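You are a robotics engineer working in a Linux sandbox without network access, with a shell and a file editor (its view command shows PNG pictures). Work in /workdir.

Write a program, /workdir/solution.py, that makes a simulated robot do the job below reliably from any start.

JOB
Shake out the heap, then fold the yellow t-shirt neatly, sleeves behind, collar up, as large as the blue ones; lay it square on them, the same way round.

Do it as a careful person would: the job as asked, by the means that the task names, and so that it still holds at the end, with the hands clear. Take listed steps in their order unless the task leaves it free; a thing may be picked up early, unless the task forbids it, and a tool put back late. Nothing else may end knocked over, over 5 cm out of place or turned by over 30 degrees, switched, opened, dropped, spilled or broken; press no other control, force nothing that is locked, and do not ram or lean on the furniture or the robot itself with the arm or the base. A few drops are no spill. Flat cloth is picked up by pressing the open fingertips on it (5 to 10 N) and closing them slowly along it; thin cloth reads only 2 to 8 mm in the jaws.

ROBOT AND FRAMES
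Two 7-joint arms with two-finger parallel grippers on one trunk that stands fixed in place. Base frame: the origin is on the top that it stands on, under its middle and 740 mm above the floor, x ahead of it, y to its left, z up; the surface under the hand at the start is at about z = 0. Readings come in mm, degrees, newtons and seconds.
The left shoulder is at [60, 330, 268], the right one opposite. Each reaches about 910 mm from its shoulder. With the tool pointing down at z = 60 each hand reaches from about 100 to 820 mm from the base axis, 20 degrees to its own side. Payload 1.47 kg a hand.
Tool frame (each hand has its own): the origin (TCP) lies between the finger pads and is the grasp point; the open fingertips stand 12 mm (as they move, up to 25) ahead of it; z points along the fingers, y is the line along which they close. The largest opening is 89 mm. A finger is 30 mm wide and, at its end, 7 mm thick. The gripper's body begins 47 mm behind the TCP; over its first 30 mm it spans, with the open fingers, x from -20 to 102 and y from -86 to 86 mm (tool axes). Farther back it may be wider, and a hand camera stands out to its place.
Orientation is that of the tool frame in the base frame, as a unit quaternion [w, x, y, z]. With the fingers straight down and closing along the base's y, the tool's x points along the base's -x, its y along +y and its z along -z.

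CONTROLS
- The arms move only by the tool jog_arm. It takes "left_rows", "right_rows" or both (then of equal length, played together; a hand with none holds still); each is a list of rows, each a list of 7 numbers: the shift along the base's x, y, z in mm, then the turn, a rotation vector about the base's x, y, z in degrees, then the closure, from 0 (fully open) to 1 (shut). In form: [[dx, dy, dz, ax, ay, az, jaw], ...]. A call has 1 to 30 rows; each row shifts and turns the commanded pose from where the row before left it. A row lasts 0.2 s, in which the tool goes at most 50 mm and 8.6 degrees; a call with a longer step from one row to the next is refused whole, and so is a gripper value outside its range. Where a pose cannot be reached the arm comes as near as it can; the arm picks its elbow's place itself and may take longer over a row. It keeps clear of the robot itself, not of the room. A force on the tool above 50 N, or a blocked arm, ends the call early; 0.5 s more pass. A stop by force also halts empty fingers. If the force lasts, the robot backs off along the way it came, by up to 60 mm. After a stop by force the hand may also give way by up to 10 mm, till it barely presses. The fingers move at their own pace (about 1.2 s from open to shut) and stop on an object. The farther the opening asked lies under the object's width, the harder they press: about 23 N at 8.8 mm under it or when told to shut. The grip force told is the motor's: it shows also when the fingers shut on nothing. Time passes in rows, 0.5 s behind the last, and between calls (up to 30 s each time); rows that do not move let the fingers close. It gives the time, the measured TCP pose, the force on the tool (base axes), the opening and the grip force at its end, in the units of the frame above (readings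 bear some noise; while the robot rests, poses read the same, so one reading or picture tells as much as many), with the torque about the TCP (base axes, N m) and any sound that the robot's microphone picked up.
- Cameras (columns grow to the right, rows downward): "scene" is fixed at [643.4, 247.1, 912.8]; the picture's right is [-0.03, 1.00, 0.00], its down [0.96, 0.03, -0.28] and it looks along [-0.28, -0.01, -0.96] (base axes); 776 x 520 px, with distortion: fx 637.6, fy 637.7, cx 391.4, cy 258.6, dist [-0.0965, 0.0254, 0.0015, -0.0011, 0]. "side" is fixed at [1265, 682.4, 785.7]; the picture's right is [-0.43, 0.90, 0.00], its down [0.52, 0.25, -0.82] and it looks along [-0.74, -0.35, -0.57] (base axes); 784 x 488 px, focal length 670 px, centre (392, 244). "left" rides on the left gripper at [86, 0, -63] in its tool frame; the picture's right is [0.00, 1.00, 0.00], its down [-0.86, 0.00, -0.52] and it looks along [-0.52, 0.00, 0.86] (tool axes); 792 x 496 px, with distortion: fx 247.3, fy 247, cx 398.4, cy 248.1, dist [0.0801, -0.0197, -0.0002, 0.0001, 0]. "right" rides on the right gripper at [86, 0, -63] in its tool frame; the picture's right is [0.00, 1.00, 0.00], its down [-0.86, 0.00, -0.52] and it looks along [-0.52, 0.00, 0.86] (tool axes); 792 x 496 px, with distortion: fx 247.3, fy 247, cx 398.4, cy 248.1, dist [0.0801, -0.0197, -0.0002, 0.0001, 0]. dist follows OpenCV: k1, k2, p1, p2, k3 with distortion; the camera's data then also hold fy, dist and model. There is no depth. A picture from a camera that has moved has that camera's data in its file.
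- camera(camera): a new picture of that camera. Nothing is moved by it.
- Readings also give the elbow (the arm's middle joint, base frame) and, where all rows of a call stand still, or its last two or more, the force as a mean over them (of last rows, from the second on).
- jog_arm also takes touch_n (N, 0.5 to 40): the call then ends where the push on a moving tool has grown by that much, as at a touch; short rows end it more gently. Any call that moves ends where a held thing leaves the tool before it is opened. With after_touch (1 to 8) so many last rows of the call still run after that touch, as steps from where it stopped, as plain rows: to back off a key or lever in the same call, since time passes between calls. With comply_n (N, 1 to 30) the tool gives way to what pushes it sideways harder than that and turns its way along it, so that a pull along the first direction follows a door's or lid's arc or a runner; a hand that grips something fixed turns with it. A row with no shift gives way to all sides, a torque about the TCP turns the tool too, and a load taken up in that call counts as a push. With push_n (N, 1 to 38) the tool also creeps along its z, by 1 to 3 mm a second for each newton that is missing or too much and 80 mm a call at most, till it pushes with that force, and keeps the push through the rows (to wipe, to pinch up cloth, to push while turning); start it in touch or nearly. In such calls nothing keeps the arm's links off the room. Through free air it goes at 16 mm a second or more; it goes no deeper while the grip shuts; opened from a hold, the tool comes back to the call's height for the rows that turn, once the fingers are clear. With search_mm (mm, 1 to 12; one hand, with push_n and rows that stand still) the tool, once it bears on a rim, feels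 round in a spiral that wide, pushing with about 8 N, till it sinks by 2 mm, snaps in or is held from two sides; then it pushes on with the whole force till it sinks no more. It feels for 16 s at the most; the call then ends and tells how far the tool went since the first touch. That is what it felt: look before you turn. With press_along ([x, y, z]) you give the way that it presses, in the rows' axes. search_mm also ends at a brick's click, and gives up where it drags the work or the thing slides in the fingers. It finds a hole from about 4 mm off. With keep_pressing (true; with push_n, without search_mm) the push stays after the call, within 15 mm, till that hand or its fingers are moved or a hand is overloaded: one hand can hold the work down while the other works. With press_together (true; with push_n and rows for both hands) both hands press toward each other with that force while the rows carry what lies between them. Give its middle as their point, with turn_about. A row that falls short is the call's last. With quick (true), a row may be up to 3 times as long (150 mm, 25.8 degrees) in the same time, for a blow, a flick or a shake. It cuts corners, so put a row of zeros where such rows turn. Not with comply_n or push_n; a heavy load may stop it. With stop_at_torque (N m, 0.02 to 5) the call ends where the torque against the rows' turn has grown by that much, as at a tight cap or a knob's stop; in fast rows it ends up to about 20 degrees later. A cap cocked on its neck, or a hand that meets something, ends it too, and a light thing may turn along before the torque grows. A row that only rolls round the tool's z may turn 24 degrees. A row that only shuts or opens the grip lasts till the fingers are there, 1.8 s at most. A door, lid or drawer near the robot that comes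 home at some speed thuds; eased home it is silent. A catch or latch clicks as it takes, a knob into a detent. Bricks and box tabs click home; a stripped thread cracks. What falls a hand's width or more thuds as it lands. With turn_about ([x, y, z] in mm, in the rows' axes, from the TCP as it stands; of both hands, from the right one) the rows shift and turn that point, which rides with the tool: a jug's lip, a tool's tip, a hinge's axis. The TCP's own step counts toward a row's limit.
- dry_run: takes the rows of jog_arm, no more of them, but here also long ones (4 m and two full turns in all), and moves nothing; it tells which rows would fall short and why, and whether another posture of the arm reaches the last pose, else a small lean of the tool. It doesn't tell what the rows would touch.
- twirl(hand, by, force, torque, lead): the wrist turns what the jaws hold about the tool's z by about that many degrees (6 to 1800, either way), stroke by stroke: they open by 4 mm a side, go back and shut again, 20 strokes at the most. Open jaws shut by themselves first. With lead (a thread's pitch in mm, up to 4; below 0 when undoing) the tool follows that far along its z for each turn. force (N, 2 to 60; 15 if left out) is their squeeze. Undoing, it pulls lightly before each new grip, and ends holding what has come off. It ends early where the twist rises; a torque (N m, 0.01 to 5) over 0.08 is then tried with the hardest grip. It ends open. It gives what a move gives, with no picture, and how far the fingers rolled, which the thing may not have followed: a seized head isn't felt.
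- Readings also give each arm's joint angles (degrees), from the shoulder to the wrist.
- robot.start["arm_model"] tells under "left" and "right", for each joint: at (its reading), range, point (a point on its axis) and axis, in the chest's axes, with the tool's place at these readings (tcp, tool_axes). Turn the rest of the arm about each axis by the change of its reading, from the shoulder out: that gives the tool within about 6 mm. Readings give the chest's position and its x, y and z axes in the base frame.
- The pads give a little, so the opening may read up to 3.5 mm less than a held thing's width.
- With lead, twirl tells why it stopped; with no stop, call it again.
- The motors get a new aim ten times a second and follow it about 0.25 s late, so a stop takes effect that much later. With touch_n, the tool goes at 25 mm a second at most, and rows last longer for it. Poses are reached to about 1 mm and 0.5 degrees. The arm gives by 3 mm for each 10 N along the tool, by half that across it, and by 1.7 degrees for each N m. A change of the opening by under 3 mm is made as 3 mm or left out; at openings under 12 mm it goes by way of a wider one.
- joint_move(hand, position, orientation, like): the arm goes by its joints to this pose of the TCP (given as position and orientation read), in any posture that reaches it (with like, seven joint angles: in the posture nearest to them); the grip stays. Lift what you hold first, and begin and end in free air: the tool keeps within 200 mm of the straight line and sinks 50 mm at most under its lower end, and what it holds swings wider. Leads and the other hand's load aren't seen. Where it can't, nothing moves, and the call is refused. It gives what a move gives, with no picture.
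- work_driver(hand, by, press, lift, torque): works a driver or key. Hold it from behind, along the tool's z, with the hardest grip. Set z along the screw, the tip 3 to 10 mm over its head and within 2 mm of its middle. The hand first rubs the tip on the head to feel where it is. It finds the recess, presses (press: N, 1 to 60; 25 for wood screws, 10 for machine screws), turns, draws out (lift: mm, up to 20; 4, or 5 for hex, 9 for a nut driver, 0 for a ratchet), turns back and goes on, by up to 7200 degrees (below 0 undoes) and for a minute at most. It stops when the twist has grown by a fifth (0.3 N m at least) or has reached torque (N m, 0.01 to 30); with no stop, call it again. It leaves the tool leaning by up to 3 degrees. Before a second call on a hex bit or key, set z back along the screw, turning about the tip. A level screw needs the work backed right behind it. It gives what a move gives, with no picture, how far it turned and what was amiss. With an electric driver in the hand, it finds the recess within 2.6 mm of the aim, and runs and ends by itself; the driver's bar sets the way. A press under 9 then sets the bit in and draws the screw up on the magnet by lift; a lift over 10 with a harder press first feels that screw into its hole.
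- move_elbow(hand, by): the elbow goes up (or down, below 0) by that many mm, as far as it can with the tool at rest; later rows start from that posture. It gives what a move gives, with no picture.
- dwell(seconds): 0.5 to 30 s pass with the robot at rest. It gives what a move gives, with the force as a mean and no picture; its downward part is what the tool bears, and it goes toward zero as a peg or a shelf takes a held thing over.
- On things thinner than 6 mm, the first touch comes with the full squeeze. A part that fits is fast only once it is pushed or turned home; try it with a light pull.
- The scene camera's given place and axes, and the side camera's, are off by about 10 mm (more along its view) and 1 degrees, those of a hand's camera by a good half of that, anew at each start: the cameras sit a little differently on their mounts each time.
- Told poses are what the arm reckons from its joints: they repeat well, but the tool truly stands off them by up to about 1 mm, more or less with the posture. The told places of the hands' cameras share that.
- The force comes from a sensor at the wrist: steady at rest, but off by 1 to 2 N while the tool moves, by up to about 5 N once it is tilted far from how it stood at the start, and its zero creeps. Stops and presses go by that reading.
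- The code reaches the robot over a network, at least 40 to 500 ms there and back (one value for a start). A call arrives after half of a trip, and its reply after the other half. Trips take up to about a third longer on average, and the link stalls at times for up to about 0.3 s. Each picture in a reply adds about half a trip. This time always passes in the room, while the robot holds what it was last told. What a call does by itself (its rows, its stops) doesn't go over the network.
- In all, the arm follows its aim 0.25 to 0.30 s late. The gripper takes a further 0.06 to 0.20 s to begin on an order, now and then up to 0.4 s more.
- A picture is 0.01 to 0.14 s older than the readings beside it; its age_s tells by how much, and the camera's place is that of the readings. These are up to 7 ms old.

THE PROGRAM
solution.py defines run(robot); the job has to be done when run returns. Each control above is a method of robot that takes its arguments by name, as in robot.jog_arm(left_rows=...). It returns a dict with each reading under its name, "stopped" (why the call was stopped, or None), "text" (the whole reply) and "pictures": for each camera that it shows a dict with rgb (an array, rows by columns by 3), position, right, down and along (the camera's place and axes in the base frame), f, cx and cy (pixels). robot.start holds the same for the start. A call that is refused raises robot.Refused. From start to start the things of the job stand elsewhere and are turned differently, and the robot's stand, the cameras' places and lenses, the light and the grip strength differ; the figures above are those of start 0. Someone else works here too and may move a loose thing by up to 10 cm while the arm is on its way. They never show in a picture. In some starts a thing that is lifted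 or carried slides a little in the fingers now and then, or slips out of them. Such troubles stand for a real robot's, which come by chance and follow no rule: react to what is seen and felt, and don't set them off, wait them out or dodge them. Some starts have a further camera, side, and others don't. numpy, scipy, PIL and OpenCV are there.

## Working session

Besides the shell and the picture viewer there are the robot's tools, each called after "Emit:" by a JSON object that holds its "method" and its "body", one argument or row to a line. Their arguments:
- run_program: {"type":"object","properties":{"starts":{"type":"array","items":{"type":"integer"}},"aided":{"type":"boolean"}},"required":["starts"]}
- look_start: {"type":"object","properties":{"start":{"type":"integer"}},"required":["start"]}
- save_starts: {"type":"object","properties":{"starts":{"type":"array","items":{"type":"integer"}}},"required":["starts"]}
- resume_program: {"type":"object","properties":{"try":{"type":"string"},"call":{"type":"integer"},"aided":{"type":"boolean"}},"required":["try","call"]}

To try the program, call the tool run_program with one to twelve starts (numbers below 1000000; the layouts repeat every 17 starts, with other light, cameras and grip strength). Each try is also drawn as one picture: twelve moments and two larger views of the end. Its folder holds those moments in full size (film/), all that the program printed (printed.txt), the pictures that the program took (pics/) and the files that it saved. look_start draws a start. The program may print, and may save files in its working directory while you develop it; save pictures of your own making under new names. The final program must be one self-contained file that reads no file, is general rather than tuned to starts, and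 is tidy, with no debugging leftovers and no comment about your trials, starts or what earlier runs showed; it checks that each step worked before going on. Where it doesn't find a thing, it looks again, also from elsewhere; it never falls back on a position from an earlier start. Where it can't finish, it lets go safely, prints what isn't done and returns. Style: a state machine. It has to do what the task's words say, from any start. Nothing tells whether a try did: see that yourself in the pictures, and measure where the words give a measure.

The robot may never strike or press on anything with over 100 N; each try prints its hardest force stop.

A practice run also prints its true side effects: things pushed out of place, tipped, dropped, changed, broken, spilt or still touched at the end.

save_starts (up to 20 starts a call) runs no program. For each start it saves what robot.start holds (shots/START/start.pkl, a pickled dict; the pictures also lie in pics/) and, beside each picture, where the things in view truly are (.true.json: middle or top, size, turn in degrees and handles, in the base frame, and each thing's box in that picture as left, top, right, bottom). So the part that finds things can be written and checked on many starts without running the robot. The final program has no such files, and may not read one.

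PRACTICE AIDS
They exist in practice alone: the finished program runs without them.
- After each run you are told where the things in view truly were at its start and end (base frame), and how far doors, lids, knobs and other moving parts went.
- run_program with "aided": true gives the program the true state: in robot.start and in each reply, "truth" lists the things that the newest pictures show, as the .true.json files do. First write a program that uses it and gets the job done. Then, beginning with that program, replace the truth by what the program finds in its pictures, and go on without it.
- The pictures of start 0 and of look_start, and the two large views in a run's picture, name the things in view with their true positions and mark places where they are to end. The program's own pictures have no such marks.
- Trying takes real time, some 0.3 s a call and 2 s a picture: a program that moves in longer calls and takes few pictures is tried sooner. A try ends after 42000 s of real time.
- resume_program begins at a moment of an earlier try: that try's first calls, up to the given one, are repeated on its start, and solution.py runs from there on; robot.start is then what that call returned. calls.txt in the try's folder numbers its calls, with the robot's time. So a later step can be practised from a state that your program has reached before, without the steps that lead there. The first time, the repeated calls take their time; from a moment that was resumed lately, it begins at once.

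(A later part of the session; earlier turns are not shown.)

```bash
cd /workdir; export OPENBLAS_NUM_THREADS=1; dev/f.sh 032_start105 230 | tail -60
```

```text
  PINCH r w5.5 z3 0s
  SEE 4 area 66028 open 0 flat 0 face 0 [] None T 0.36 top 46.0 cross 26 clock 1663
  HOLD HS sure 0.24  spot [445, 102] 240 side 1 keep 0 lift 1 s1.0 l[169, -92, 9]>[229, 187, 15] r[599, -45, 8]>[627, -43, 13] 6s
  TROUBLE Trouble('the robot foresees that its arms would fall short')
  SEE 5 area 64892 open 0 flat 0 face 0 [] None T 0.36 top 46.0 cross 26 clock 1743
  HOLD HS sure 0.17  spot [445, 102] 240 side 1 keep 0 lift 1 s0.9 l[167, -87, 9]>[229, 187, 15] r[590, -35, 7]>[627, -43, 12] 10s
  PINCH l w5.9 z9 r w5.9 z3 0s
  SEE 6 area 70180 open 0 flat 0 face 0 [] None T 0.4 top 40.0 cross -50 clock 2338
  HOLD one sure 0.33  spot [531, -152] 144 side 1 keep 0 lift 1 s0.0 r[299, 173, 6]>[502, -132, 10] 2s
  PINCH r w5.9 z7 0s
  SEE 7 area 47020 open 0 flat 0 face 0 [] None T 0.27 top 57.0 cross -9 clock 2785
  HOLD AS sure 0.06  spot [424, 123] 240 side 1 keep 0 lift 1 s0.7 l[240, 32, 10]>[242, 188, 15] r[401, -164, 8]>[571, -2, 11] 6s
  PINCH l w7.4 z8 r w4.7 z5 0s
  SEE 8 area 77192 open 0 flat 0 face 0 [] None T 0.43 top 55.0 cross -3 clock 3472
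  HOLD AS sure 0.61  spot [467, 38] 228 side 1 keep 0 lift 1 s0.5 l[283, -35, 9]>[302, 140, 13] r[496, -66, 8]>[585, -115, 9] 4s
  PINCH l w3.9 z7 r w3.1 z5 0s
  NECK top 465 contrast 0.008
  FACE 1 cross 155 call 189 frame [ 196.2 -246.5] 39.7
  SEE 9 area 156016 open 1 flat 0 face 1 [1.2 0.1 1.6 0.3 1.5] ([196, -247], 40) T 0.85 top 29.0 cross 155 clock 4143
  HOLD swap sure 1.00 straight spot [488, -195] 132 side 1 keep -1 lift 0.87 s1.7 l[107, -116, 4]>[578, -67, 8] r[319, -357, 9]>[352, -270, 11] 22s
  PINCH l w3.1 z2 r w3.5 z6 0s
  SEE 10 area 109460 open 0 flat 0 face 0 [] None T 0.58 top 50.0 cross -58 clock 4498
  HOLD HH sure 1.00 straight spot [254, 165] 276 side -1 keep -1 lift 1 s0.6 l[593, -74, 4]>[404, 146, 8] r[360, -282, 8]>[112, 115, 12] 6s
  PINCH l w3.1 z2 r w2.7 z5 0s
  NECK top 463 contrast 0.015
  FACE 1 cross 143 call 233 frame [263.  158.7] 272.8
  SEE 11 area 162176 open 1 flat 1 face 1 [1.2 0.2 1.2 0.2 0.9] ([263, 159], 273) T 0.89 top 33.0 cross 143 clock 4945
  FOLDS {1: 98} FOLD_SIDE [263, 159] 272.8 T 0.89 top 33.0 cross 143
  TAKE 10 keys s0.5 r[100, 138, 4]>[232, 144, 12]
  PINCH r w2.3 z2 0s
  FOLDS {1: 98} FOLD_SIDE [255, 158] 272.7 T 0.79 top 41.0 cross 69
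    profile 1 80 81 84 81 88 99 109 118 127 133 139 154 167 181 190 155 163 130
  TAKE 10 keys s4.6 r[92, -208, 9]>[242, -201, 18]
  PINCH r w5.1 z8 0s
  FOLDS {1: 103, -1: 93} FOLD_SIDE [255, 159] 273.3 T 0.73 top 43.0 cross 61
    profile 1 77 81 82 81 85 90 97 104 108 110 107 104 105 105 105 106 103 103
  TAKE 10 keys s0.4 l[416, 150, 5]>[293, 142, 17] r[520, -201, 4]>[233, -217, 30]
  PINCH l w2.3 z3 r w2.7 z2 0s
  FOLDS {1: 103, -1: 81} FOLD_HALF [276, 163] 269.3 T 0.49 top 42.0 cross 6
    profile 1 100 100 99 99 99 103 106 110 116 115 113 109 107 104 104 104 102 97
    profile -1 71 73 76 78 78 78 79 81 81 84 84 86 86 89 89 89 91 92
  TAKE 10 keys s3.5 l[191, -277, 9]>[194, 204, 31] r[353, -286, 12]>[344, 215, 31]
  PINCH l w3.5 z4 r w4.3 z10 0s
  NECK top 113 contrast 0.070
  NECK top 113 contrast 0.070
  PACKET at [438.4 315.1] turn 45.2 size [209.2 242. ] want [216.2 244.7] mf 490 {'size': 0.32, 'out': 0.68, 'corners': 0.8, 'creases': 0.38, 'collar': 0.43} own [269.5 135.4] 89.3 pile [-261.8  231.6] 44.0 clock 6199
  TAKE 15 keys s0.8 l[194, 206, 19]>[-265, 318, 61] r[349, 231, 14]>[-155, 243, 63]
  PINCH l w6.2 z16 r w5.5 z11 0s
  NECK top 121 contrast 0.076
  NECK top 121 contrast 0.076
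  PACKET at [11.5 -9. ] turn -2.0 size [250.4 257.3] want [216.2 244.7] mf 33 {'size': 1.55, 'out': 0.48, 'corners': 1.06, 'creases': 0.27, 'collar': 0.4} own [-260.2  217.1] 42.0 pile [-261.8  231.6] 44.0 clock 6851
  TAKE 7 keys s0.4 l[-275, 345, 55]>[-268, 347, 63]
  PINCH l w5.5 z51 0s
  NECK top 125 contrast 0.059
  NECK top 125 contrast 0.042
  PACKET at [11.6 -3.7] turn -4.0 size [252.4 267. ] want [216.2 244.7] mf 39 {'size': 1.64, 'out': 0.56, 'corners': 1.14, 'creases': 0.01, 'collar': 0.72} own [-256.4  220.7] 40.0 pile [-261.8  231.6] 44.0 clock 7049
  TAKE 7 keys s1.3 l[-272, 356, 52]>[-273, 356, 62] r[-381, 253, 62]>[-380, 240, 70]
  PINCH l w4.7 z47 r w3.1 z56 0s
  NECK top 126 contrast 0.028
Not done: the yellow shirt does not lie folded on the pile. Stopped while checking the folded shirt: the folded shirt is not neat: size.
```

```bash
cd /workdir; ls runs/032_start105 runs/032_start105/pics | tr '\n' ' ' | cut -c1-3000; echo; for s in 114 104 112 128; do echo == $s; dev/f.sh 032_start$s 200 | grep -v NECK | tail -22; done
```

```text
runs/032_start105: c01.jpg c02.jpg c03.jpg c04.jpg c05.jpg c06.jpg c07.jpg c08.jpg c09.jpg c10.jpg c11.jpg c12.jpg c13.jpg c14.jpg c15.jpg c16.jpg c17.jpg calls.txt film film.png log.pkl pics printed.txt seen.pkl solution.py  runs/032_start105/pics: 000_left.json 000_left.png 000_right.json 000_right.png 000_scene.json 000_scene.png 000_side.json 000_side.png 001_scene.json 001_scene.png 002_left.json 002_left.png 003_right.json 003_right.png 004_scene.json 004_scene.png 005_left.json 005_left.png 006_right.json 006_right.png 012_left.json 012_left.png 013_right.json 013_right.png 014_scene.json 014_scene.png 024_right.json 024_right.png 025_left.json 025_left.png 026_scene.json 026_scene.png 033_right.json 033_right.png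 041_side.json 041_side.png 047_right.json 047_right.png 048_left.json 048_left.png 049_scene.json 049_scene.png 054_right.json 054_right.png 062_side.json 062_side.png 069_right.json 069_right.png 070_left.json 070_left.png 071_scene.json 071_scene.png 077_right.json 077_right.png 085_side.json 085_side.png 094_left.json 094_left.png 095_right.json 095_right.png 096_scene.json 096_scene.png 107_right.json 107_right.png 108_left.json 108_left.png 109_scene.json 109_scene.png 114_left.json 114_left.png 115_right.json 115_right.png 122_side.json 122_side.png 124_side.json 124_side.png 130_right.json 130_right.png 131_left.json 131_left.png 132_scene.json 132_scene.png 136_right.json 136_right.png 137_left.json 137_left.png 138_scene.json 138_scene.png 144_right.json 144_right.png 151_side.json 151_side.png 156_right.json 156_right.png 157_left.json 157_left.png 158_scene.json 158_scene.png 166_left.json 166_left.png 167_right.json 167_right.png 173_side.json 173_side.png 176_side.json 176_side.png 181_right.json 181_right.png 182_left.json 182_left.png 183_scene.json 183_scene.png 190_right.json 190_right.png 191_left.json 191_left.png 192_scene.json 192_scene.png 200_left.json 200_left.png 201_right.json 201_right.png 208_side.json 208_side.png 210_side.json 210_side.png 216_right.json 216_right.png 217_left.json 217_left.png 218_scene.json 218_scene.png 222_right.json 222_right.png 223_left.json 223_left.png 224_scene.json 224_scene.png 229_left.json 229_left.png 230_right.json 230_right.png 236_side.json 236_side.png 242_left.json 242_left.png 243_right.json 243_right.png 244_scene.json 244_scene.png 248_left.json 248_left.png 249_right.json 249_right.png 255_side.json 255_side.png 258_side.json 258_side.png 264_right.json 264_right.png 265_left.json 265_left.png 266_scene.json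 266_scene.png 271_right.json 271_right.png 272_left.json 272_left.png 273_scene.json 273_scene.png 285_right.json 285_right.png 288_right.json 288_right.png 290_side.json 290_side.png 302_right.json 302_right.png 303_left.json 303_left.png 304_scene.json 304_scene.png 309_right.json 309_right.png 312_right.json 312_right.png 314_side.json 314_side.png 319_right.json 319_right.png 320_left.json 320_left.png 321_scene.json 321_scene.png 326_left.json 326_lef

== 114
  FACE 1 cross 137 call 127 frame [254.2 156.7] 275.6
  SEE 6 area 166368 open 1 flat 1 face 1 [0.4 0.6 1.  0.4 0.5] ([254, 157], 276) T 0.9 top 43.0 cross 137 clock 2786
  FOLDS {1: 97} FOLD_SIDE [254, 157] 275.6 T 0.9 top 43.0 cross 137
  TAKE 10 keys s0.3 r[110, 131, 4]>[207, 141, 12]
  PINCH r w4.4 z3 0s
  FOLDS {1: 97} FOLD_SIDE [251, 157] 276.6 T 0.81 top 41.0 cross 86
    profile 1 78 85 87 92 101 112 123 131 140 149 158 191 194 204 215 222 184 142
  TAKE 10 keys s5.4 r[89, -208, 9]>[284, -186, 14]
  PINCH r w4.8 z8 0s
  FOLDS {1: 90, -1: 104} FOLD_SIDE [252, 159] 276.7 T 0.68 top 43.0 cross 84
    profile 1 79 85 86 93 96 99 97 96 97 98 96 92 90 89 88 85 83 82
  TAKE 10 keys s0.4 l[414, 161, 6]>[314, 150, 16] r[487, -174, 4]>[323, -193, 29]
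  PINCH l w3.2 z3 r w5.2 z3 0s
  FOLDS {1: 89, -1: 99} FOLD_HALF [245, 157] 277.2 T 0.49 top 40.0 cross 27
    profile 1 76 81 84 89 94 97 96 95 96 97 95 93 90 89 88 86 84 83
    profile -1 99 100 101 102 103 103 103 102 103 102 101 98 97 96 95 96 95 94
  TAKE 10 keys s0.4 l[237, -300, 9]>[188, 170, 32] r[379, -284, 11]>[318, 186, 26]
  PINCH l w3.6 z5 r w3.6 z8 0s
  PACKET at [386.7 299.2] turn 46.3 size [194.6 239.8] want [214.5 243. ] mf 433 {'size': 0.91, 'out': 0.38, 'corners': 0.4, 'creases': 0.0, 'collar': 0.43} own [263.3  89.6] 95.1 pile [-224.8  119. ]
  TAKE 15 keys s4.7 l[189, 173, 19]>[-215, 214, 63] r[332, 185, 14]>[-125, 134, 63]
  PINCH l w6.4 z18 r w15.6 z11 0s
  PACKET at [ 7.2 -2.1] turn 4.9 size [209. 240.] want [214.5 243. ] mf 14 {'size': 0.25, 'out': 0.21, 'corners': 0.51, 'creases': 0.0, 'collar': 0.42} own [-220.8  112.6] 53.7 pile [-224.8  119. ] 48
== 104
  SEE 9 area 166100 open 1 flat 1 face 1 [0.7 0.3 0.8 0.6 0.5] ([582, -40], 219) T 0.89 top 24.0 cross 136 clock 4083
  FOLDS {1: 97} FOLD_SIDE [582, -40] 219.1 T 0.89 top 24.0 cross 136
  TAKE 10 keys s0.0 l[467, 79, 4]>[545, -18, 12] r[152, -118, 9]>[287, -283, 18]
  PINCH l w2.9 z2 r w4.0 z8 0s
  FOLDS {1: 105, -1: 89} FOLD_SIDE [589, -40] 218.5 T 0.7 top 33.0 cross 76
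    profile 1 102 102 103 105 106 107 107 107 107 107 107 106 106 104 105 103 103 102
  TAKE 10 keys s0.0 l[661, -159, 8]>[607, -91, 13] r[471, -390, 5]>[340, -226, 30]
  PINCH l w2.4 z6 r w3.2 z3 0s
  FOLDS {1: 105, -1: 89} FOLD_SIDE [588, -42] 218.4 T 0.49 top 45.0 cross 50
    profile 1 100 101 102 105 105 106 108 108 107 107 107 107 106 104 104 103 103 102
    profile -1 89 101 95 95 94 92 89 86 83 84 83 81 83 83 84 87 90 94
  TAKE 10 keys s0.0 r[622, -140, 4]>[608, -123, 15]
  PINCH r w3.2 z2 0s
  FOLDS {1: 105, -1: 87} FOLD_HALF [588, -42] 218.4 T 0.49 top 45.0 cross 36
    profile 1 101 101 103 105 106 106 106 107 108 108 106 106 105 105 105 104 104 101
    profile -1 89 91 93 94 94 92 91 89 85 86 83 82 83 83 85 87 89 94
  TAKE 10 keys s1.8 l[184, -254, 11]>[561, 29, 30] r[282, -388, 13]>[658, -91, 27]
  PINCH l w3.2 z7 r w3.2 z11 0s
  PACKET at [684.4 342.8] turn -10.9 size [206.  239.9] want [213.8 241. ] mf 701 {'size': 0.35, 'out': 0.57, 'corners': 0.4, 'creases': 0.0, 'collar': 0.59} own [534.5 -80.5] 39.0 pile [-209.8   98. 
  TAKE 15 keys s0.8 l[553, 33, 13]>[-212, 196, 63] r[659, -94, 13]>[-102, 107, 62]
  PINCH l w6.7 z10 r w5.1 z9 0s
  PACKET at [-4.7  1.9] turn -4.9 size [216.2 237.6] want [213.8 241. ] mf 16 {'size': 0.15, 'out': 0.21, 'corners': 0.48, 'creases': 0.08, 'collar': 0.39} own [-212.2  102.5] 45.0 pile [-209.8   98. 
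== 112
  FOLDS {1: 105, -1: 93} FOLD_SIDE [601, -21] 218.2 T 0.73 top 33.0 cross 88
    profile 1 96 98 99 102 103 105 106 106 108 107 108 108 105 105 105 105 105 103
  TAKE 10 keys s0.0 l[682, -150, 8]>[618, -69, 14] r[422, -437, 5]>[279, -256, 31]
  PINCH l w2.4 z7 r w4.0 z4 0s
  FOLDS {1: 104, -1: 90} FOLD_HALF [609, -24] 218.2 T 0.5 top 41.0 cross 32
    profile 1 101 102 102 104 107 107 108 108 108 108 107 105 104 104 102 102 101 99
    profile -1 89 90 90 90 90 90 87 89 89 89 89 89 90 92 92 93 93 92
  TAKE 10 keys s3.1 l[204, -236, 12]>[576, 54, 31] r[301, -368, 13]>[676, -61, 28]
  PINCH l w4.0 z8 r w3.1 z11 0s
  PACKET at [587.1 475.7] turn 7.6 size [203.7 240.4] want [218.4 246.3] mf 595 {'size': 0.67, 'out': 0.2, 'corners': 0.37, 'creases': 0.02, 'collar': 0.38} own [553. -56.] 43.2 pile [-175.5  144.3] 3
  TAKE 15 keys s1.3 l[562, 60, 18]>[-154, 242, 68] r[676, -56, 18]>[-70, 131, 63]
  PINCH l w6.0 z15 r w5.2 z14 0s
  PACKET at [-6.1 -5.7] turn -5.4 size [219.8 245.3] want [218.4 246.3] mf 18 {'size': 0.06, 'out': 0.17, 'corners': 0.63, 'creases': 0.0, 'collar': 0.35} own [-183.7  146. ] 30.2 pile [-175.5  144.3]
  TAKE 7 keys s2.3 l[-70, 147, 57]>[-76, 139, 65]
  PINCH l w4.3 z53 0s
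  PACKET at [-5.2 -5. ] turn -7.5 size [217.1 246.5] want [218.4 246.3] mf 20 {'size': 0.06, 'out': 0.35, 'corners': 0.66, 'creases': 0.0, 'collar': 0.37} own [-182.6  145.6] 28.1 pile [-175.5  144.3]
  TAKE 7 keys s2.2 l[-66, 144, 56]>[-74, 138, 65]
  PINCH l w12.0 z52 0s
  PACKET at [-5.9 -5.7] turn -7.3 size [216.8 244.3] want [218.4 246.3] mf 20 {'size': 0.09, 'out': 0.34, 'corners': 0.65, 'creases': 0.11, 'collar': 0.38} own [-183.6  145.8] 28.3 pile [-175.5  144.3
  TAKE 7 keys s2.1 l[-70, 143, 56]>[-75, 138, 65]
  PINCH l w10.0 z52 0s
  PACKET at [-6. -7.] turn -7.6 size [216.  243.5] want [218.4 246.3] mf 20 {'size': 0.12, 'out': 0.35, 'corners': 0.66, 'creases': 0.12, 'collar': 0.44} own [-184.7  145.2] 28.0 pile [-175.5  144.3] 
== 128
  FACE -1 cross -140 call 88 frame [ 279.3 -281. ] 41.6
  SEE 4 area 150808 open 1 flat 0 face -1 [ 1.5 -0.1  1.6  0.3  1.9] ([279, -281], 42) T 0.82 top 44.0 cross -140 clock 1860
  HOLD HH sure 1.00 straight spot [608, -101] 204 side 1 keep 1 lift 1 s3.2 l[186, -152, 4]>[515, 23, 10] r[405, -386, 6]>[637, -253, 11] 5s
  PINCH l w2.6 z2 r w3.3 z3 0s
  FACE 1 cross 136 call 111 frame [ 594.5 -107. ] 201.6
  SEE 5 area 170988 open 1 flat 1 face 1 [0.6 0.6 1.  0.2 0.1] ([595, -107], 202) T 0.94 top 35.0 cross 136 clock 2200
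  FOLDS {1: 98} FOLD_SIDE [595, -107] 201.6 T 0.94 top 35.0 cross 136
  TAKE 10 keys s0.4 l[166, -63, 4]>[234, -235, 12] r[530, 33, 6]>[567, -59, 13]
  PINCH l w5.3 z4 r w3.3 z3 0s
  FOLDS {1: 99, -1: 98} FOLD_SIDE [598, -101] 202.4 T 0.75 top 36.0 cross 92
    profile 1 94 95 98 100 101 102 101 101 101 101 102 99 97 97 98 98 99 95
  TAKE 10 keys s0.0 l[647, -249, 11]>[607, -153, 13] r[352, -466, 7]>[246, -209, 31]
  PINCH l w3.3 z10 r w2.3 z4 0s
  FOLDS {1: 98, -1: 94} FOLD_HALF [603, -95] 203.8 T 0.52 top 39.0 cross 39
    profile 1 92 94 98 100 101 101 101 101 102 102 101 99 98 98 97 97 97 94
    profile -1 85 91 93 96 94 94 95 95 95 95 95 95 94 94 94 94 95 94
  TAKE 10 keys s0.6 l[158, -206, 13]>[588, -21, 29] r[218, -342, 14]>[644, -146, 29]
  PINCH l w4.0 z10 r w4.0 z12 0s
  PACKET at [728.4 109.8] turn -35.4 size [208.  234.8] want [217.  246.7] mf 773 {'size': 0.54, 'out': 0.06, 'corners': 0.48, 'creases': 0.0, 'collar': 0.48} own [ 533.7 -121.4] 26.9 pile [-162.4  11
  TAKE 15 keys s1.5 l[576, -15, 14]>[-185, 214, 64] r[640, -151, 11]>[-74, 152, 62]
  PINCH l w7.3 z12 r w16.5 z8 0s
  PACKET at [-0.9  0.6] turn -1.7 size [219.5 235.5] want [217.  246.7] mf 6 {'size': 0.51, 'out': 0.29, 'corners': 0.46, 'creases': 0.03, 'collar': 0.36} own [-163.   120.5] 60.6 pile [-162.4  119.5]
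```

```bash
cd /workdir; cat src/f_plans.py
```

```text
# ---------------------------------------------------------------- planning the folds

BULGE = 20.0            # the last fold and the way to the pile make the shirt this much wider
SINGLY = 6.0            # a side's fold comes out this much wider where one hand makes it
CREASE_ROLL = 34.0      # the length of cloth that the last fold takes up
STROKE = 28.0           # how far the fingers stroke on after letting go
# The arc of a fold: the shares of the way, of the height and of the hand's turn, and how far the fingers lean back.
FOLD_ARC = ((0.1, 0.48, 0.05, 0), (0.25, 0.9, 0.22, 5), (0.5, 1, 0.6, 14), (0.75, 0.87, 0.9, 20), (0.9, 0.43, 1, 24))


def leaning_key(place, yaw, back, base, loose, roam=(0, 0, 0, 0)):
    """A key with the fingers leaning along back. Far from the arm's foot the reach decides the lean instead."""
    forced = easy_lean(place - base)
    return Key(place, yaw, np.add(loose, (forced, forced, 0)), back * max(1 - forced / 30, 0), roam)


def closing_keys(place, yaw, ahead, base, swing=15, stroke=STROKE):
    """Set the cloth down with the fingers leaning back, stroke on ahead and leave."""
    beyond = place + stroke * ahead
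    return [leaning_key(place, yaw, -24 * ahead, base, (26, 26, swing)), Key(beyond + 2 * UP, yaw),
            leaning_key(beyond + HOVER * UP, yaw, -12 * ahead, base, (35, 35, swing + 10))]


def fold_keys(grip, yaw, base, stroke, target, highest, pull):
    """Carry an edge over to the target, turning it as its mirror image turns and pulling it along the crease.
    The arc is as low as lets the cloth peel off the table without dragging."""
    way = target - grip.held
    height, crease = min(0.8 * max(norm(way[:2]) / 2, 28), highest), bearing(way) + 90
    twist, ahead = wrap(2 * (crease - bearing(grip.outward) - 90)), heading(2 * crease - bearing(grip.outward))
    arc = [leaning_key(grip.held + share * way + rise * height * UP + min(5 * share, 1) * pull, yaw + turned * twist,
                       -lean * ahead, base, (12 + lean + 0.12 * rise * height, 28, 15 + abs(twist) / 6))
           for share, rise, turned, lean in FOLD_ARC]
    return arc + closing_keys(target + pull / 2, yaw + twist, ahead, base, 15 + abs(twist) / 9, stroke)


def side_profile(outline, frame, side):
    """Places up the shirt, and how far out its edge lies at each."""
    ups = np.arange(14, 432, 8.0)
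    return ups, np.array([outline.extent(frame.at((0, up)), side * frame.side) for up in ups])


def hem_line(outline, frame, outs):
    """How far up the frame the hem lies, at these distances from the middle."""
    return 100 - np.median([outline.extent(frame.at((out, 100)), -frame.up) for out in outs])


class Folder:
    """Plans the folds from the shirt's outline."""

    def __init__(self, handler, size):
        self.handler, self.size, self.width = handler, size, size[0] - BULGE

    def plan(self, targets):
        """The course that takes one grip or two to their targets, or None.
        Where the arms are cramped, the jaws may turn farther and stroke less."""
        for licence, (_, grips) in itertools.product((0, 25), self.handler.hands_for(list(targets))):
            course = self.handler.plan(grips, lambda hand, yaw: fold_keys(
                grips[hand], yaw, self.handler.bases[hand], STROKE - 0.6 * licence, *targets[grips[hand]]), licence)
            if course:
                return course
        return None

    def side(self, outline, frame, side, line, second):
        """Courses that fold a side in along a line: by its hem and its sleeve, at once if both hands can reach,
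        or else by where it still sticks out most. A single hand may take the edge a little farther up or down."""
        def reach(up):
            return outline.extent(frame.at((0, up)), side * frame.side)

        def target(up, depth, height, inward=0.0):
            edge = frame.at((side * reach(up), up))
            grip = Grip(edge + (self.handler.room.ground(edge) + 3) * UP, side * frame.side, depth)
            if reach(up) < line + 10 or self.handler.footing(grip.middle, 30) < 18:
                return {}
            held = side * frame.local(grip.held)[0]
            return {grip: (frame.at((side * min(2 * (line - inward) - held, held - 10), up)) + height * UP, 100, 0 * UP)}

        def singly(up, depth, height):
            for shift in (0, -30, 30, -55, 55, 80):
                targets = target(up + shift, depth, height, SINGLY * (up == hem))
                course = self.plan(targets) if targets else None
                if course:
                    course.makeshift += abs(shift) / 6
                    return course
            raise NoWay("the arms cannot fold the side in where the shirt lies")

        ups, outs = side_profile(outline, frame, side)
        hem = hem_line(outline, frame, side * (line - np.array([15, 30]))) + 16
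        sleeve, worst = (outs - 500 * (np.abs(ups - SLEEVE_TIP[1] - 5) > 55)).argmax(), (outs - ups / 20).argmax()
        edges = [edge for edge in ((hem, 9, 11), (ups[sleeve], 12, 11 + 12 * second)) if reach(edge[0]) > line + 28]
        edges = edges or [(ups[worst] + 4, np.clip((outs[worst] - line) / 2.2, 8, 11), 13)]
        both = {**target(*edges[0]), **target(*edges[1])} if len(edges) == 2 else {}
        course = self.plan(both) if len(both) == 2 else None
        return [course] if course else [singly(*edge) for edge in edges]

    def half(self, outline, frame):
        """The course that brings the shoulders over onto the hem, and where the folded shirt will lie."""
        (ups, right), (_, left) = (side_profile(outline, frame, side) for side in (1, -1))
        slope, offset = np.polyfit(ups[2:-3], (right - left)[2:-3] / 2, 1)
        frame = Frame(frame.at((offset, 0)), frame.angle - np.degrees(slope))
        hem = hem_line(outline, frame, (-80, -40, 0, 40, 80))
        top = 200 + np.mean([outline.extent(frame.at((side * NECK_SIDE[0], 200)), frame.up) for side in (1, -1)])
        crease = min(top - self.size[1], (hem + top) / 2) - CREASE_ROLL / 2
        targets = {}
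        for side in (1, -1):
            outward = heading(frame.angle - 45 * side)
            grip = Grip(outline.tip(frame.at((side * self.size[0] / 2, top - 25)), outward) + 6 * UP, outward, 13)
            out, up = frame.local(grip.held)
            targets[grip] = frame.at((out, 2 * crease - up)) + 22 * UP, 68, 10 * side * frame.side
        course = self.plan(targets)
        if course is None:
            raise NoWay("the arms cannot fold the shirt in half where it lies")
        return course, Box(frame.at((0, crease - self.size[1] / 2 + 18)), frame.angle + 180, self.size)

    def cost(self, frames):
        """Roughly how hard the three folds are for shirts that lie flat in these frames."""
        def paths(held, targets):
            return [frames.at([a, np.add(a, b) / 2, b]) + [[0, 0, 5], [0, 0, 60], [0, 0, 15]] for a, b in zip(held, targets)]

        def both(a, b):
            return np.minimum(self.handler.pair_cost(a, b), self.handler.pair_cost(b, a))

        cost = both(*paths([(85, 425), (-85, 425)], [(85, 20), (-85, 20)]))
        for side in (1, -1):
            pair = paths([(side * 150, 16), (side * 235, 345)], [(side * 30, 16), (side * -55, 345)])
            singly = sum(np.minimum(*(reach.path_cost(path) for reach in self.handler.reach.values())) for path in pair)
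            cost = cost + np.minimum(both(*pair), singly + HANDLING)
        return cost


# ---------------------------------------------------------------- planning the way of the folded shirt to the pile

DRAW_UP_TO = 300.0
DRAG = 25.0             # the folded shirt is drawn this far along the pile after it is set down, to straighten it
SHOULDER_DEPTH = 22.0   # the hem may show from under the shoulders, so the jaws must reach well in to hold both
GYRATION = 86.0         # how far from its middle the friction under the folded shirt acts
SPREAD = 4.0            # each of two hands pulls this far outward to keep the edge between them taut


def line_angle(left, right):
    """How far the line from the right hand to the left one is turned from that of the shoulders."""
    return wrap(bearing(left - right) - 90)


Gate = collections.namedtuple("Gate", "hand middle way")


def gateway(feet, start, goal):
    """The gate between the pole and an arm's foot that a way leads through, and its direction there; or None."""
    for hand, foot in feet.items():
        across = unit(np.cross(UP, foot))
        before, after = across @ start, across @ goal
        if before * after < 0 and -10 < (start + (goal - start) * before / (before - after)) @ unit(foot) < norm(foot) + 150:
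            return Gate(hand, foot / 2, across * np.sign(after))
    return None


def trailed(packet, held, target):
    """Where a folded shirt comes to lie that is drawn straight to a target by one point: it follows like a trailer."""
    lever, way = at_height(held - packet.origin, 0), at_height(target - held, 0)
    askew = np.radians(wrap(bearing(way) - bearing(lever)))
    turn = askew - 2 * np.arctan(np.tan(askew / 2) * np.exp(-norm(way) * norm(lever) / (GYRATION ** 2 + lever @ lever)))
    return Box(target - spin(turn * UP) @ lever, packet.angle + np.degrees(turn), packet.size)


Move = collections.namedtuple("Move", "course goal lifted")


class Carrier:
    """The hands draw the folded shirt onto the pile by an edge. Where they cannot, they lift it by its shoulders
    and lay it down, crease first, on the pile or short of it, from where it can be drawn on."""
    LANDINGS = ((0, 0), (0, 0), (40, 0), (80, 0), (120, 25), (120, -25), (250, 0))      # how short, how much turned

    def __init__(self, handler, size):
        self.handler, self.room, self.size = handler, handler.room, size

    def misfit(self, packet):
        """How far the worst edge of the folded shirt lies from the pile's."""
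        corners = self.room.pile.local(packet.corners())
        return max(np.abs(corners.max(0) - self.size / 2).max(), np.abs(corners.min(0) + self.size / 2).max())

    def cost(self, packets):
        """Roughly how hard it is to lift folded shirts that lie so, with the hands the right way round for the pile."""
        pile, costs = self.room.pile, []
        for side in (1, -1):
            left, right = (packets.at([(out, 100), (out, -50), (out, -95)]) + np.outer([10, 190, 280], UP)
                           for out in (85 * side, -85 * side))
            crossed = np.maximum(abs(line_angle(side * pile.side, 0 * UP)) - 80, 0) / 15
            costs.append(self.handler.pair_cost(left, right) + crossed ** 2)
        return np.minimum(*costs) + norm(packets.origin - pile.origin) / 400

    def grip(self, edge, outward, depth):
        """A grip of the folded shirt's edge; None where the fingers would meet a flank of the pile."""
        outside = self.room.pile.outside(edge - np.outer([-10, depth, 2 * depth + 10], outward))
        on_pile = outside[-1] < -18
        return Grip(edge + (10 + on_pile * self.room.pile.height) * UP, outward, depth, 25) if on_pile or outside.min() > 26 else None

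    def edge_grips(self, outline, packet):
        """Grips along the upper edge."""
        edges = [packet.at((out, outline.extent(packet.at((out, 0)), packet.up)))
                 for out in np.linspace(-1, 1, 9) * min(packet.size[0] / 2 - 32, 75)]
        return list(filter(None, (self.grip(edge, packet.up, 15) for edge in edges)))

    def shoulder_holds(self, outline, packet):
        """Ways for the hands to take the two corners at the collar."""
        ways = {side: heading(packet.angle - 45 * side) for side in (1, -1)}
        corners = [self.grip(outline.tip(packet.at(packet.size / 2 * (side, 1)), way), way, SHOULDER_DEPTH) for side, way in ways.items()]
        holds = self.handler.hands_for(corners) if all(corners) else []
        return [grips for cost, grips in holds if cost < holds[0][0] + 12 and self.handler.plan(grips, lambda hand, yaw: [])]

    def plan(self, outline, packet):
        """The next move toward the pile."""
        pile, misfit, draw = self.room.pile, self.misfit(packet), self.draw(outline, packet)
        if draw and self.misfit(draw.goal) < 0.3 * misfit + 12 and misfit < DRAW_UP_TO:
            return draw
        for (short, turn), grips in itertools.product(self.LANDINGS, self.shoulder_holds(outline, packet)):
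            goal = Box(pile.origin + short * heading(pile.angle + turn / 2), pile.angle + turn, packet.size)
            if self.misfit(goal) < max(misfit - 20, 20) and self.has_room(goal):
                course = self.handler.plan(grips, functools.partial(self.lift_keys, grips, packet, goal))
                if course and (not short or self.draw(drawn(goal.corners()), goal)):
                    return Move(course, goal, True)
        if draw:
            return draw
        raise NoWay("the arms cannot bring the folded shirt to the pile from there")

    def has_room(self, packets):
        edges = np.r_[CORNERS, (CORNERS + np.roll(CORNERS, 1, 0)) / 2] * packets.size / 2
        return self.handler.free(packets.at(edges), 30, 500).min() > -12

    def lift_keys(self, grips, packet, goal, hand, yaw):
        """Lift till the shirt hangs, set its crease down just beyond the goal's far edge and draw it down into place.
        It passes a gate edge on; the arm that has to reach round the pole follows, and keeps its wrist near the gate."""
        grip, base, ground = grips[hand], self.handler.bases[hand], self.room.ground
        local, line = packet.local(grip.held), line_angle(grips["left"].held, grips["right"].held)
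        hang, turn = packet.size[1] / 2 + local[1], wrap(line + goal.angle - packet.angle) - line
        low, far, near = ground(packet.origin), ground(goal.at((0, -80))), ground(goal.at(local))
        top, gate = hang + max(low, far) + 25, gateway(self.handler.bases, packet.origin, goal.at((0, 60)))

        def key(frame, turned, back, z, roam=(0, 0, 0, 0)):
            place = frame.at(local + [SPREAD * np.sign(local[0]), -back]) + z * UP
            beyond = at_height(place - gate.middle, 0) if gate and gate.hand != hand and frame is goal else 0 * UP
            return Key(place, yaw + turned, np.array([15, 28, 25]) + np.array([0.2, 0.14, 0.1]) * z + easy_lean(place - base) * np.array([1, 1, 0]),
                       unit(beyond) * min(0.15 * norm(beyond), 45), roam)

        keys = [key(packet, 0, 0.2 * hang, 0.35 * hang + low), key(packet, 0, 0.7 * hang, 0.9 * hang + low, (20, 20, 0, 6)),
                key(packet, 0, 0.9 * hang, top, (50, 50, 0, 15))]
        for step in (-130, 0) if gate else ():
            turned = line_angle(gate.way if gate.hand == "left" else -gate.way, 0 * UP) - line
            keys.append(key(Frame(gate.middle + step * gate.way, packet.angle + turned), turned, local[1], top + 30, (90, 90, 40, 35)))
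        keys += [key(goal, turn, local[1], top + 30, (40, 40, 20, 20))] if gate else []
        keys += [key(goal, turn, hang + DRAG, top, (12, 12, 8, 4)), key(goal, turn, hang + DRAG, 0.88 * hang + far, (8, 8, 0, 0)),
< truncated lines 253-292 >
...nd neither would have to push, on the arc from start to goal."""
        stage = start.toward(goal, np.float64(0.01))
        (aside, ahead), ends = start.local(stage.origin), start.local(np.array([grip.held for grip in grips]))
        moment = GYRATION ** 2 * np.radians(stage.angle - start.angle) + ends[0, 1] * aside
        return np.ptp(ends[:, 0]) > 105 and ends[0, 0] * ahead < moment < ends[1, 0] * ahead and abs(aside) < 0.7 * ahead

    def draw_keys(self, grips, start, goal, hand, yaw):
        """Raise the edge to just over the pile and draw it along: by two hands on an arc, by one straight."""
        grip, base = grips[hand], self.handler.bases[hand]
        local, shares = start.local(grip.held), np.linspace(0, 1, 3 + int(norm(goal.origin - start.origin) / 80))
        stages = start.toward(goal, shares)
        places = (stages.at([local + [SPREAD * np.sign(local[0]), 0]])[:, 0] if len(grips) == 2
                  else start.at(local) + np.outer(shares, goal.at(local) - start.at(local))) + (self.room.pile.height + 18) * UP
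        keys = [leaning_key(place, yaw + angle - start.angle, -20 * heading(angle), base, (25, 28, 25))
                for place, angle in zip(places[:-1], stages.angle)]
        return keys + closing_keys(places[-1], yaw + stages.angle[-1] - start.angle, goal.up, base, 25)


# ---------------------------------------------------------------- planning where and how the shirt is laid out

SLACK, DIAGONAL = 20.0, 40.0    # the hands are so much wider apart than the cloth lies; they hold its corners at this slant
OVERRUN = 35.0                  # the laid cloth ends so far beyond the hands


class Hold:
    """A way to hold the shirt up: how near it brings it to lying flat, how far apart the hands are at most,
    how far and how wide the cloth hangs, where on the laid cloth it is likely to be taken next,
    and how far it is drawn along in laying it down."""

    def __init__(self, worth, span, hang, width, next_grips, trail=None):
        self.worth, self.span, self.hang, self.width, self.next_grips = worth, span, hang, width, next_grips
        self.trail = trail or hang + 70


# By the parts in the hands: hem corners (H), sleeve tips (S), shoulders (A).
HOLDS = {"HH": Hold(1.0, 315, 450, 340, [(150, 15), (-150, 15)]),
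         "AA": Hold(0.62, 300, 410, 400, [(150, 400), (-150, 400)]),
         "SS": Hold(0.55, 460, 380, 400, [(120, 370), (-120, 370)]),
         "AS": Hold(0.55, 380, 400, 400, [(140, 390), (-140, 390)]),
         "HS": Hold(0.5, 460, 380, 440, [(170, 60), (100, 340)]),
         "AH": Hold(0.42, 450, 380, 440, [(170, 60), (100, 340)])}
ONE_HAND = Hold(0.25, 0, 520, 220, [(0, 40), (0, 480)])
# Only the hem is laid out, wherever there is room, for the hands to swap its corners.
SWAP = Hold(0.93, 315, 450, 340, HOLDS["HH"].next_grips, trail=210)


class Laying:
    """A way to lay out the hanging cloth by drawing it along: the spot, the side of it (1, -1) at which
    the left hand ends, and the share of the cloth's length that it is lifted by. May stand for many spots."""
    SHARES = np.array([1, 0.7, 0.35, 0.08, 0])

    def __init__(self, room, hold, spot, side, lift):
        self.room, self.hold, self.spot, self.side, self.lift = room, hold, spot, side, lift

    def end(self, hand):
        return self.side if hand == "left" else -self.side

    def footprint(self):
        """Points on which the cloth should come to lie."""
        hold = self.hold
        return self.spot.at(ring(0 * UP, 0.6)[:, :2] * (hold.width + 100 * (hold.span > 0), hold.trail) + (0, hold.trail / 2 - 30))

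    def path(self, hand, span):
        """A hand's places from the top down."""
        outs = self.end(hand) * (span + SLACK * (self.SHARES > 0)) / 2 * (span > 0)
        places = self.spot.at(np.c_[outs, OVERRUN + np.minimum(self.SHARES * (self.hold.hang + 70), self.hold.trail)])
        heights = np.maximum(self.SHARES * self.lift * self.hold.hang, self.room.ground(places)) + 8 + 4 * (self.SHARES > 0)
        return places + heights[..., None] * UP

    def keys(self, bases, grips, span, hand, yaw):
        """Rise in three keys, move apart, come down the path, stroke on and leave.
        The jaws turn square to the hanging cloth, and then to the slant at which a corner is laid down."""
        grip, base, path = grips[hand], bases[hand], self.path(hand, span)
        middle, top = np.mean([grip.held for grip in grips.values()], 0), self.path(hand, 0)[0]
        if len(grips) == 2:
            line = line_angle(grips["left"].held, grips["right"].held)
            turn, slant = line_angle(self.side * self.spot.side, 0 * UP) - line, DIAGONAL * self.end(hand)
            square = turn + wrap(2 * (line - yaw - 90)) / 2
        else:
            turn, slant = wrap(bearing(path[-1] - base) - bearing(grip.held - base)), 0
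            square = turn + wrap(2 * (self.spot.angle - yaw - 90 - turn)) / 2
        out = unit(grip.held - middle) * np.clip(norm(grip.held - middle) - 4, 0, span / 2)
        gate, swing = gateway(bases, middle, top), 0 if self.hold in (HOLDS["HH"], SWAP) else 35
        centres = middle + np.outer([0.1, 0.55, 1], top - middle)
        if gate:
            centres[:2] = middle, gate.middle
        keys = [Key(at_height(centre + spin(np.radians(share * turn) * UP) @ out, height * top[2]), yaw + share * square,
                    (85 * height, 40 * height + 35, 45 + swing), roam=roam)
                for centre, share, height, roam in zip(centres, (0.1, 0.55, 1), (0.3, 0.8, 1),
                                                       ((30, 30, 30, 10), (110, 110, 60, 35), (25, 25, 10, 15)))]
        keys.append(Key(path[0], yaw + square))
        keys += [Key(place, yaw + square + (1 - share) * slant, (roll, pitch + easy_lean(path[-1] - base) / 2, 20 + 35 * share + swing))
                 for place, share, roll, pitch in zip(path[1:], self.SHARES[1:], (75, 55, 35), (60, 55, 40))]
        return keys + closing_keys(path[-1], yaw + square + slant, heading(self.spot.angle + 180 + slant), base, 15 + swing)


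TRUNK = pattern({1: 108, -1: 108})      # the part of the shirt that stays where it is when the sides are folded in


class Spots:
    """Places all over the table for laying the shirt out. The grips end near a spot's origin, the cloth trails up."""

    def __init__(self, handler, folder, carrier):
        self.handler, self.folder, self.carrier, room, size = handler, folder, carrier, handler.room, carrier.size
        u, v, angle = np.meshgrid(np.arange(room.end - TABLE_LENGTH, room.end, 30.0),
                                  np.arange(room.wall - TABLE_DEPTH, room.wall, 30.0), np.arange(0, 360, 12.0))
        frames = Frame(u.reshape(-1, 1) * room.axes[0] + v.reshape(-1, 1) * room.axes[1], angle.ravel())
        usable = handler.free(frames.at([(0, 20), (0, 150), (0, 260)]), 0, 500).min(1) > 30
        self.frames = frames = frames[usable]
        outline = pattern()[::3]
        beyond = np.maximum(np.abs(outline[:, 0]) - 135, 0)
        gaps = handler.free(frames.at(outline), 0.7 * beyond, beyond)
        cramped = (np.maximum(25 - gaps, 0) / 14) ** 2 + (np.maximum(25 - handler.free(frames.at(outline)), 0) / 50) ** 2
        roomy = (cramped.max(1) < 40) & (handler.free(frames.at(TRUNK[::3])).min(1) > 0)
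        frames = frames[roomy]
        folded = Box(frames.at((0, size[1] / 2 - 10)), frames.angle + 180, size)
        costs = np.full(u.size, 250.0)
        costs[np.flatnonzero(usable)[roomy]] = cramped.max(1)[roomy] + folder.cost(frames) + carrier.cost(folded)
        nearby = ndi.uniform_filter(np.minimum(costs, costs.min() + 65).reshape(u.shape), 3, mode=["nearest", "nearest", "wrap"])
        self.folding = (0.6 * costs + 0.4 * nearby.ravel())[usable]   # how hard the rest of the job is from each spot
        self.holding = {hold: self.holding_after(hold) for hold in (*HOLDS.values(), ONE_HAND)}
        self.home, self.again, self.proven = self.frames[self.folding.argmin()], {}, np.zeros(len(self.folding))
        self.weigh(0)
        for _ in range(12):
            self.bears_out(self.home)

    def holding_after(self, hold):
        """How hard it is to take the cloth next, after this hold: with the left hand at the first grip, and at the second."""
        places = self.frames.at(hold.next_grips) + 8 * UP
        shaky = (np.maximum(45 - self.handler.footing(places), 0) ** 2).sum(1) / (40 if hold is HOLDS["HH"] else 200)
        return np.minimum([self.handler.pair_cost(places[:, [k]], places[:, [1 - k]]) + shaky for k in (0, 1)], 60)

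    def nearness(self, frame, reach=60.0):
        apart = norm(self.frames.origin - frame.origin) ** 2 + (4 * wrap(self.frames.angle - frame.angle)) ** 2
        return np.exp(-apart / reach ** 2)

    def bears_out(self, frame):
        """Whether a spot is what it is taken for: one that counts as fit for folding is rehearsed, if none near has been."""
        nearest = self.nearness(frame).argmax()
        try:
            if self.proven[nearest] < 0.5 and self.folding[nearest] < self.again[1][nearest]:
                self.rehearse(frame)
        except NoWay:
            return False
        return True

    def shun(self, frame):
        self.proven *= 1 - self.nearness(frame, 80)
        self.weigh(25 * self.nearness(frame, 80))

    def rehearse(self, frame):
        """Plan the folds and the way to the pile in full for a shirt that lies flat in this frame.
        The spots round it count as easier or harder from then on."""
        folds, courses, line = {}, [], self.folder.width / 2
        try:
            if self.handler.free(frame.at(TRUNK)).min() < -15:
                raise NoWay("the shirt does not lie on the bare table")
            for side in (1, -1):
                courses += self.folder.side(drawn(frame.at(pattern(folds))), frame, side, line, bool(folds))
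                folds[side] = line
            course, packet = self.folder.half(drawn(frame.at(pattern(folds))), frame)
            courses.append(course)
            while self.carrier.misfit(packet) > 10:
                if len(courses) > 8:
                    raise NoWay("the way to the pile is too long from there")
                move = self.carrier.plan(drawn(packet.corners()), packet)
                courses, packet = courses + [move.course], move.goal
        except NoWay:
            self.shun(frame)
            raise
        self.proven += self.nearness(frame)
        self.weigh((sum(max(course.strain - 3, 0) + course.makeshift + 4 for course in courses) - 26) * self.nearness(frame))

    def weigh(self, extra):
        """Add to the cost of folding at each spot. Then reckon the best spot anew, and the cost of going on from each
        by another laying. The side at which the left hand must end for the back to come up stays the same
        from one laying to the next, unless the hem is laid so that the hands can swap corners."""
        hem, hands = HOLDS["HH"], dict.fromkeys(HANDS)
        self.folding = self.folding + extra
        last = {side: self.layings(hands, hem, {side: self.folding})[0] for side in (1, -1)}
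        least, best = min(last.values(), key=by_cost)
        self.folding, self.home, left = self.folding - least, best.spot, {side: last[side][0] - least for side in last}

        def again():
            return {face: HANDLING + np.minimum(self.holding[hem][0] + left[face], self.holding[hem][1] + left[-face]) for face in (1, -1)}

        worse = -best.side
        swapping = {side: again()[side * worse] for side in (1, -1)}
        left[worse] = min(left[worse], *(self.layings(hands, hold, swapping)[0][0] for hold in (hem, SWAP)))
        self.again = again()

    def liking(self, hold, sureness, keeping_side):
        """How much is left to do after a laying from this hold, at each spot, by the side at which the left hand ends."""
        holding = self.holding[HOLDS["HH"] if hold is SWAP else hold]
        if hold not in (HOLDS["HH"], SWAP):
            astray = norm(self.frames.at((0, 240)) - self.home.at((0, 240)))
            return dict.fromkeys((1, -1), 0.7 * holding.min(0) + 0.1 * holding.max(0) + astray / 50)
        flat = 0 if hold is SWAP else 0.7 if sureness == 1 else 0.25
        after = {1: flat * np.minimum(self.folding, self.again[1]) + (1 - flat) * self.again[1], -1: self.again[-1]}
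        return {side: sureness * ((after[side * keeping_side] if keeping_side else (after[1] + after[-1]) / 2) - HANDLING)
                + (1 - sureness) * holding.min(0) for side in (1, -1)}

    def layings(self, grips, hold, liking):
        """A few different layings, the best first, with their costs.
        Liking gives more cost for each spot, by the side of it at which the left hand ends."""
        handler, frames, hands = self.handler, self.frames, list(grips)
        footprint = np.stack(np.meshgrid(np.linspace(-0.5, 0.5, 4) * hold.width, np.linspace(0, max(hold.trail - 50, 330), 5)), -1)
        gaps = handler.free(frames.at(footprint.reshape(-1, 2)), 18, 500 if hold is SWAP else 25)
        cramped = (np.maximum(30 - gaps, 0) ** 2).mean(1) / 60
        starts = frames.at([(-hold.span / 2, hold.trail + OVERRUN), (hold.span / 2, hold.trail + OVERRUN)])
        cramped += (np.maximum(60 - handler.room.from_walls(starts), 0) ** 2).sum(1) / 300
        if len(hands) == 1:     # what slips from a single hand is to fall on the table
            cramped += (np.maximum(130 - handler.room.on_table(starts[:, 0]), 0) / 30) ** 2
        direct = all(grip and not gateway(handler.bases, grip.held, self.home.at((0, 240))) for grip in grips.values())
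        options = []
        for side in list(liking)[:len(hands)]:
            base = cramped + liking[side]
            near = np.argsort(base)[:2500]
            for lift, low in ((1, 0), (0.87, 3.5), (0.74, 14)):
                paths = {hand: Laying(handler.room, hold, frames[near], side, lift).path(hand, hold.span)[:, [0, 1, 2, 4]] for hand in hands}
                for hand, path in paths.items() if direct else ():
                    rise = grips[hand].held + np.array([[0.1, 0.1, 0.3], [0.55, 0.55, 0.8]]) * (path[:, :1] - grips[hand].held)
                    paths[hand] = np.concatenate([rise, path], 1)
                hard = handler.pair_cost(paths["left"], paths["right"]) if len(hands) == 2 else handler.reach[hands[0]].path_cost(paths[hands[0]])
                cost = base[near] + low + hard + 60 * (hard > 36)
                options += [(cost[i], Laying(handler.room, hold, frames[near[i]], side, lift)) for i in np.argsort(cost)[:80]]
        chosen, tried = [], []
        for cost, laying in sorted(options, key=by_cost):
            path = laying.path(hands[0], hold.span)
            if len(chosen) < 5 and all(norm(path - earlier).max() > 70 for earlier in tried):
                tried.append(path)
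                chosen.append((cost, laying))
        return chosen
```

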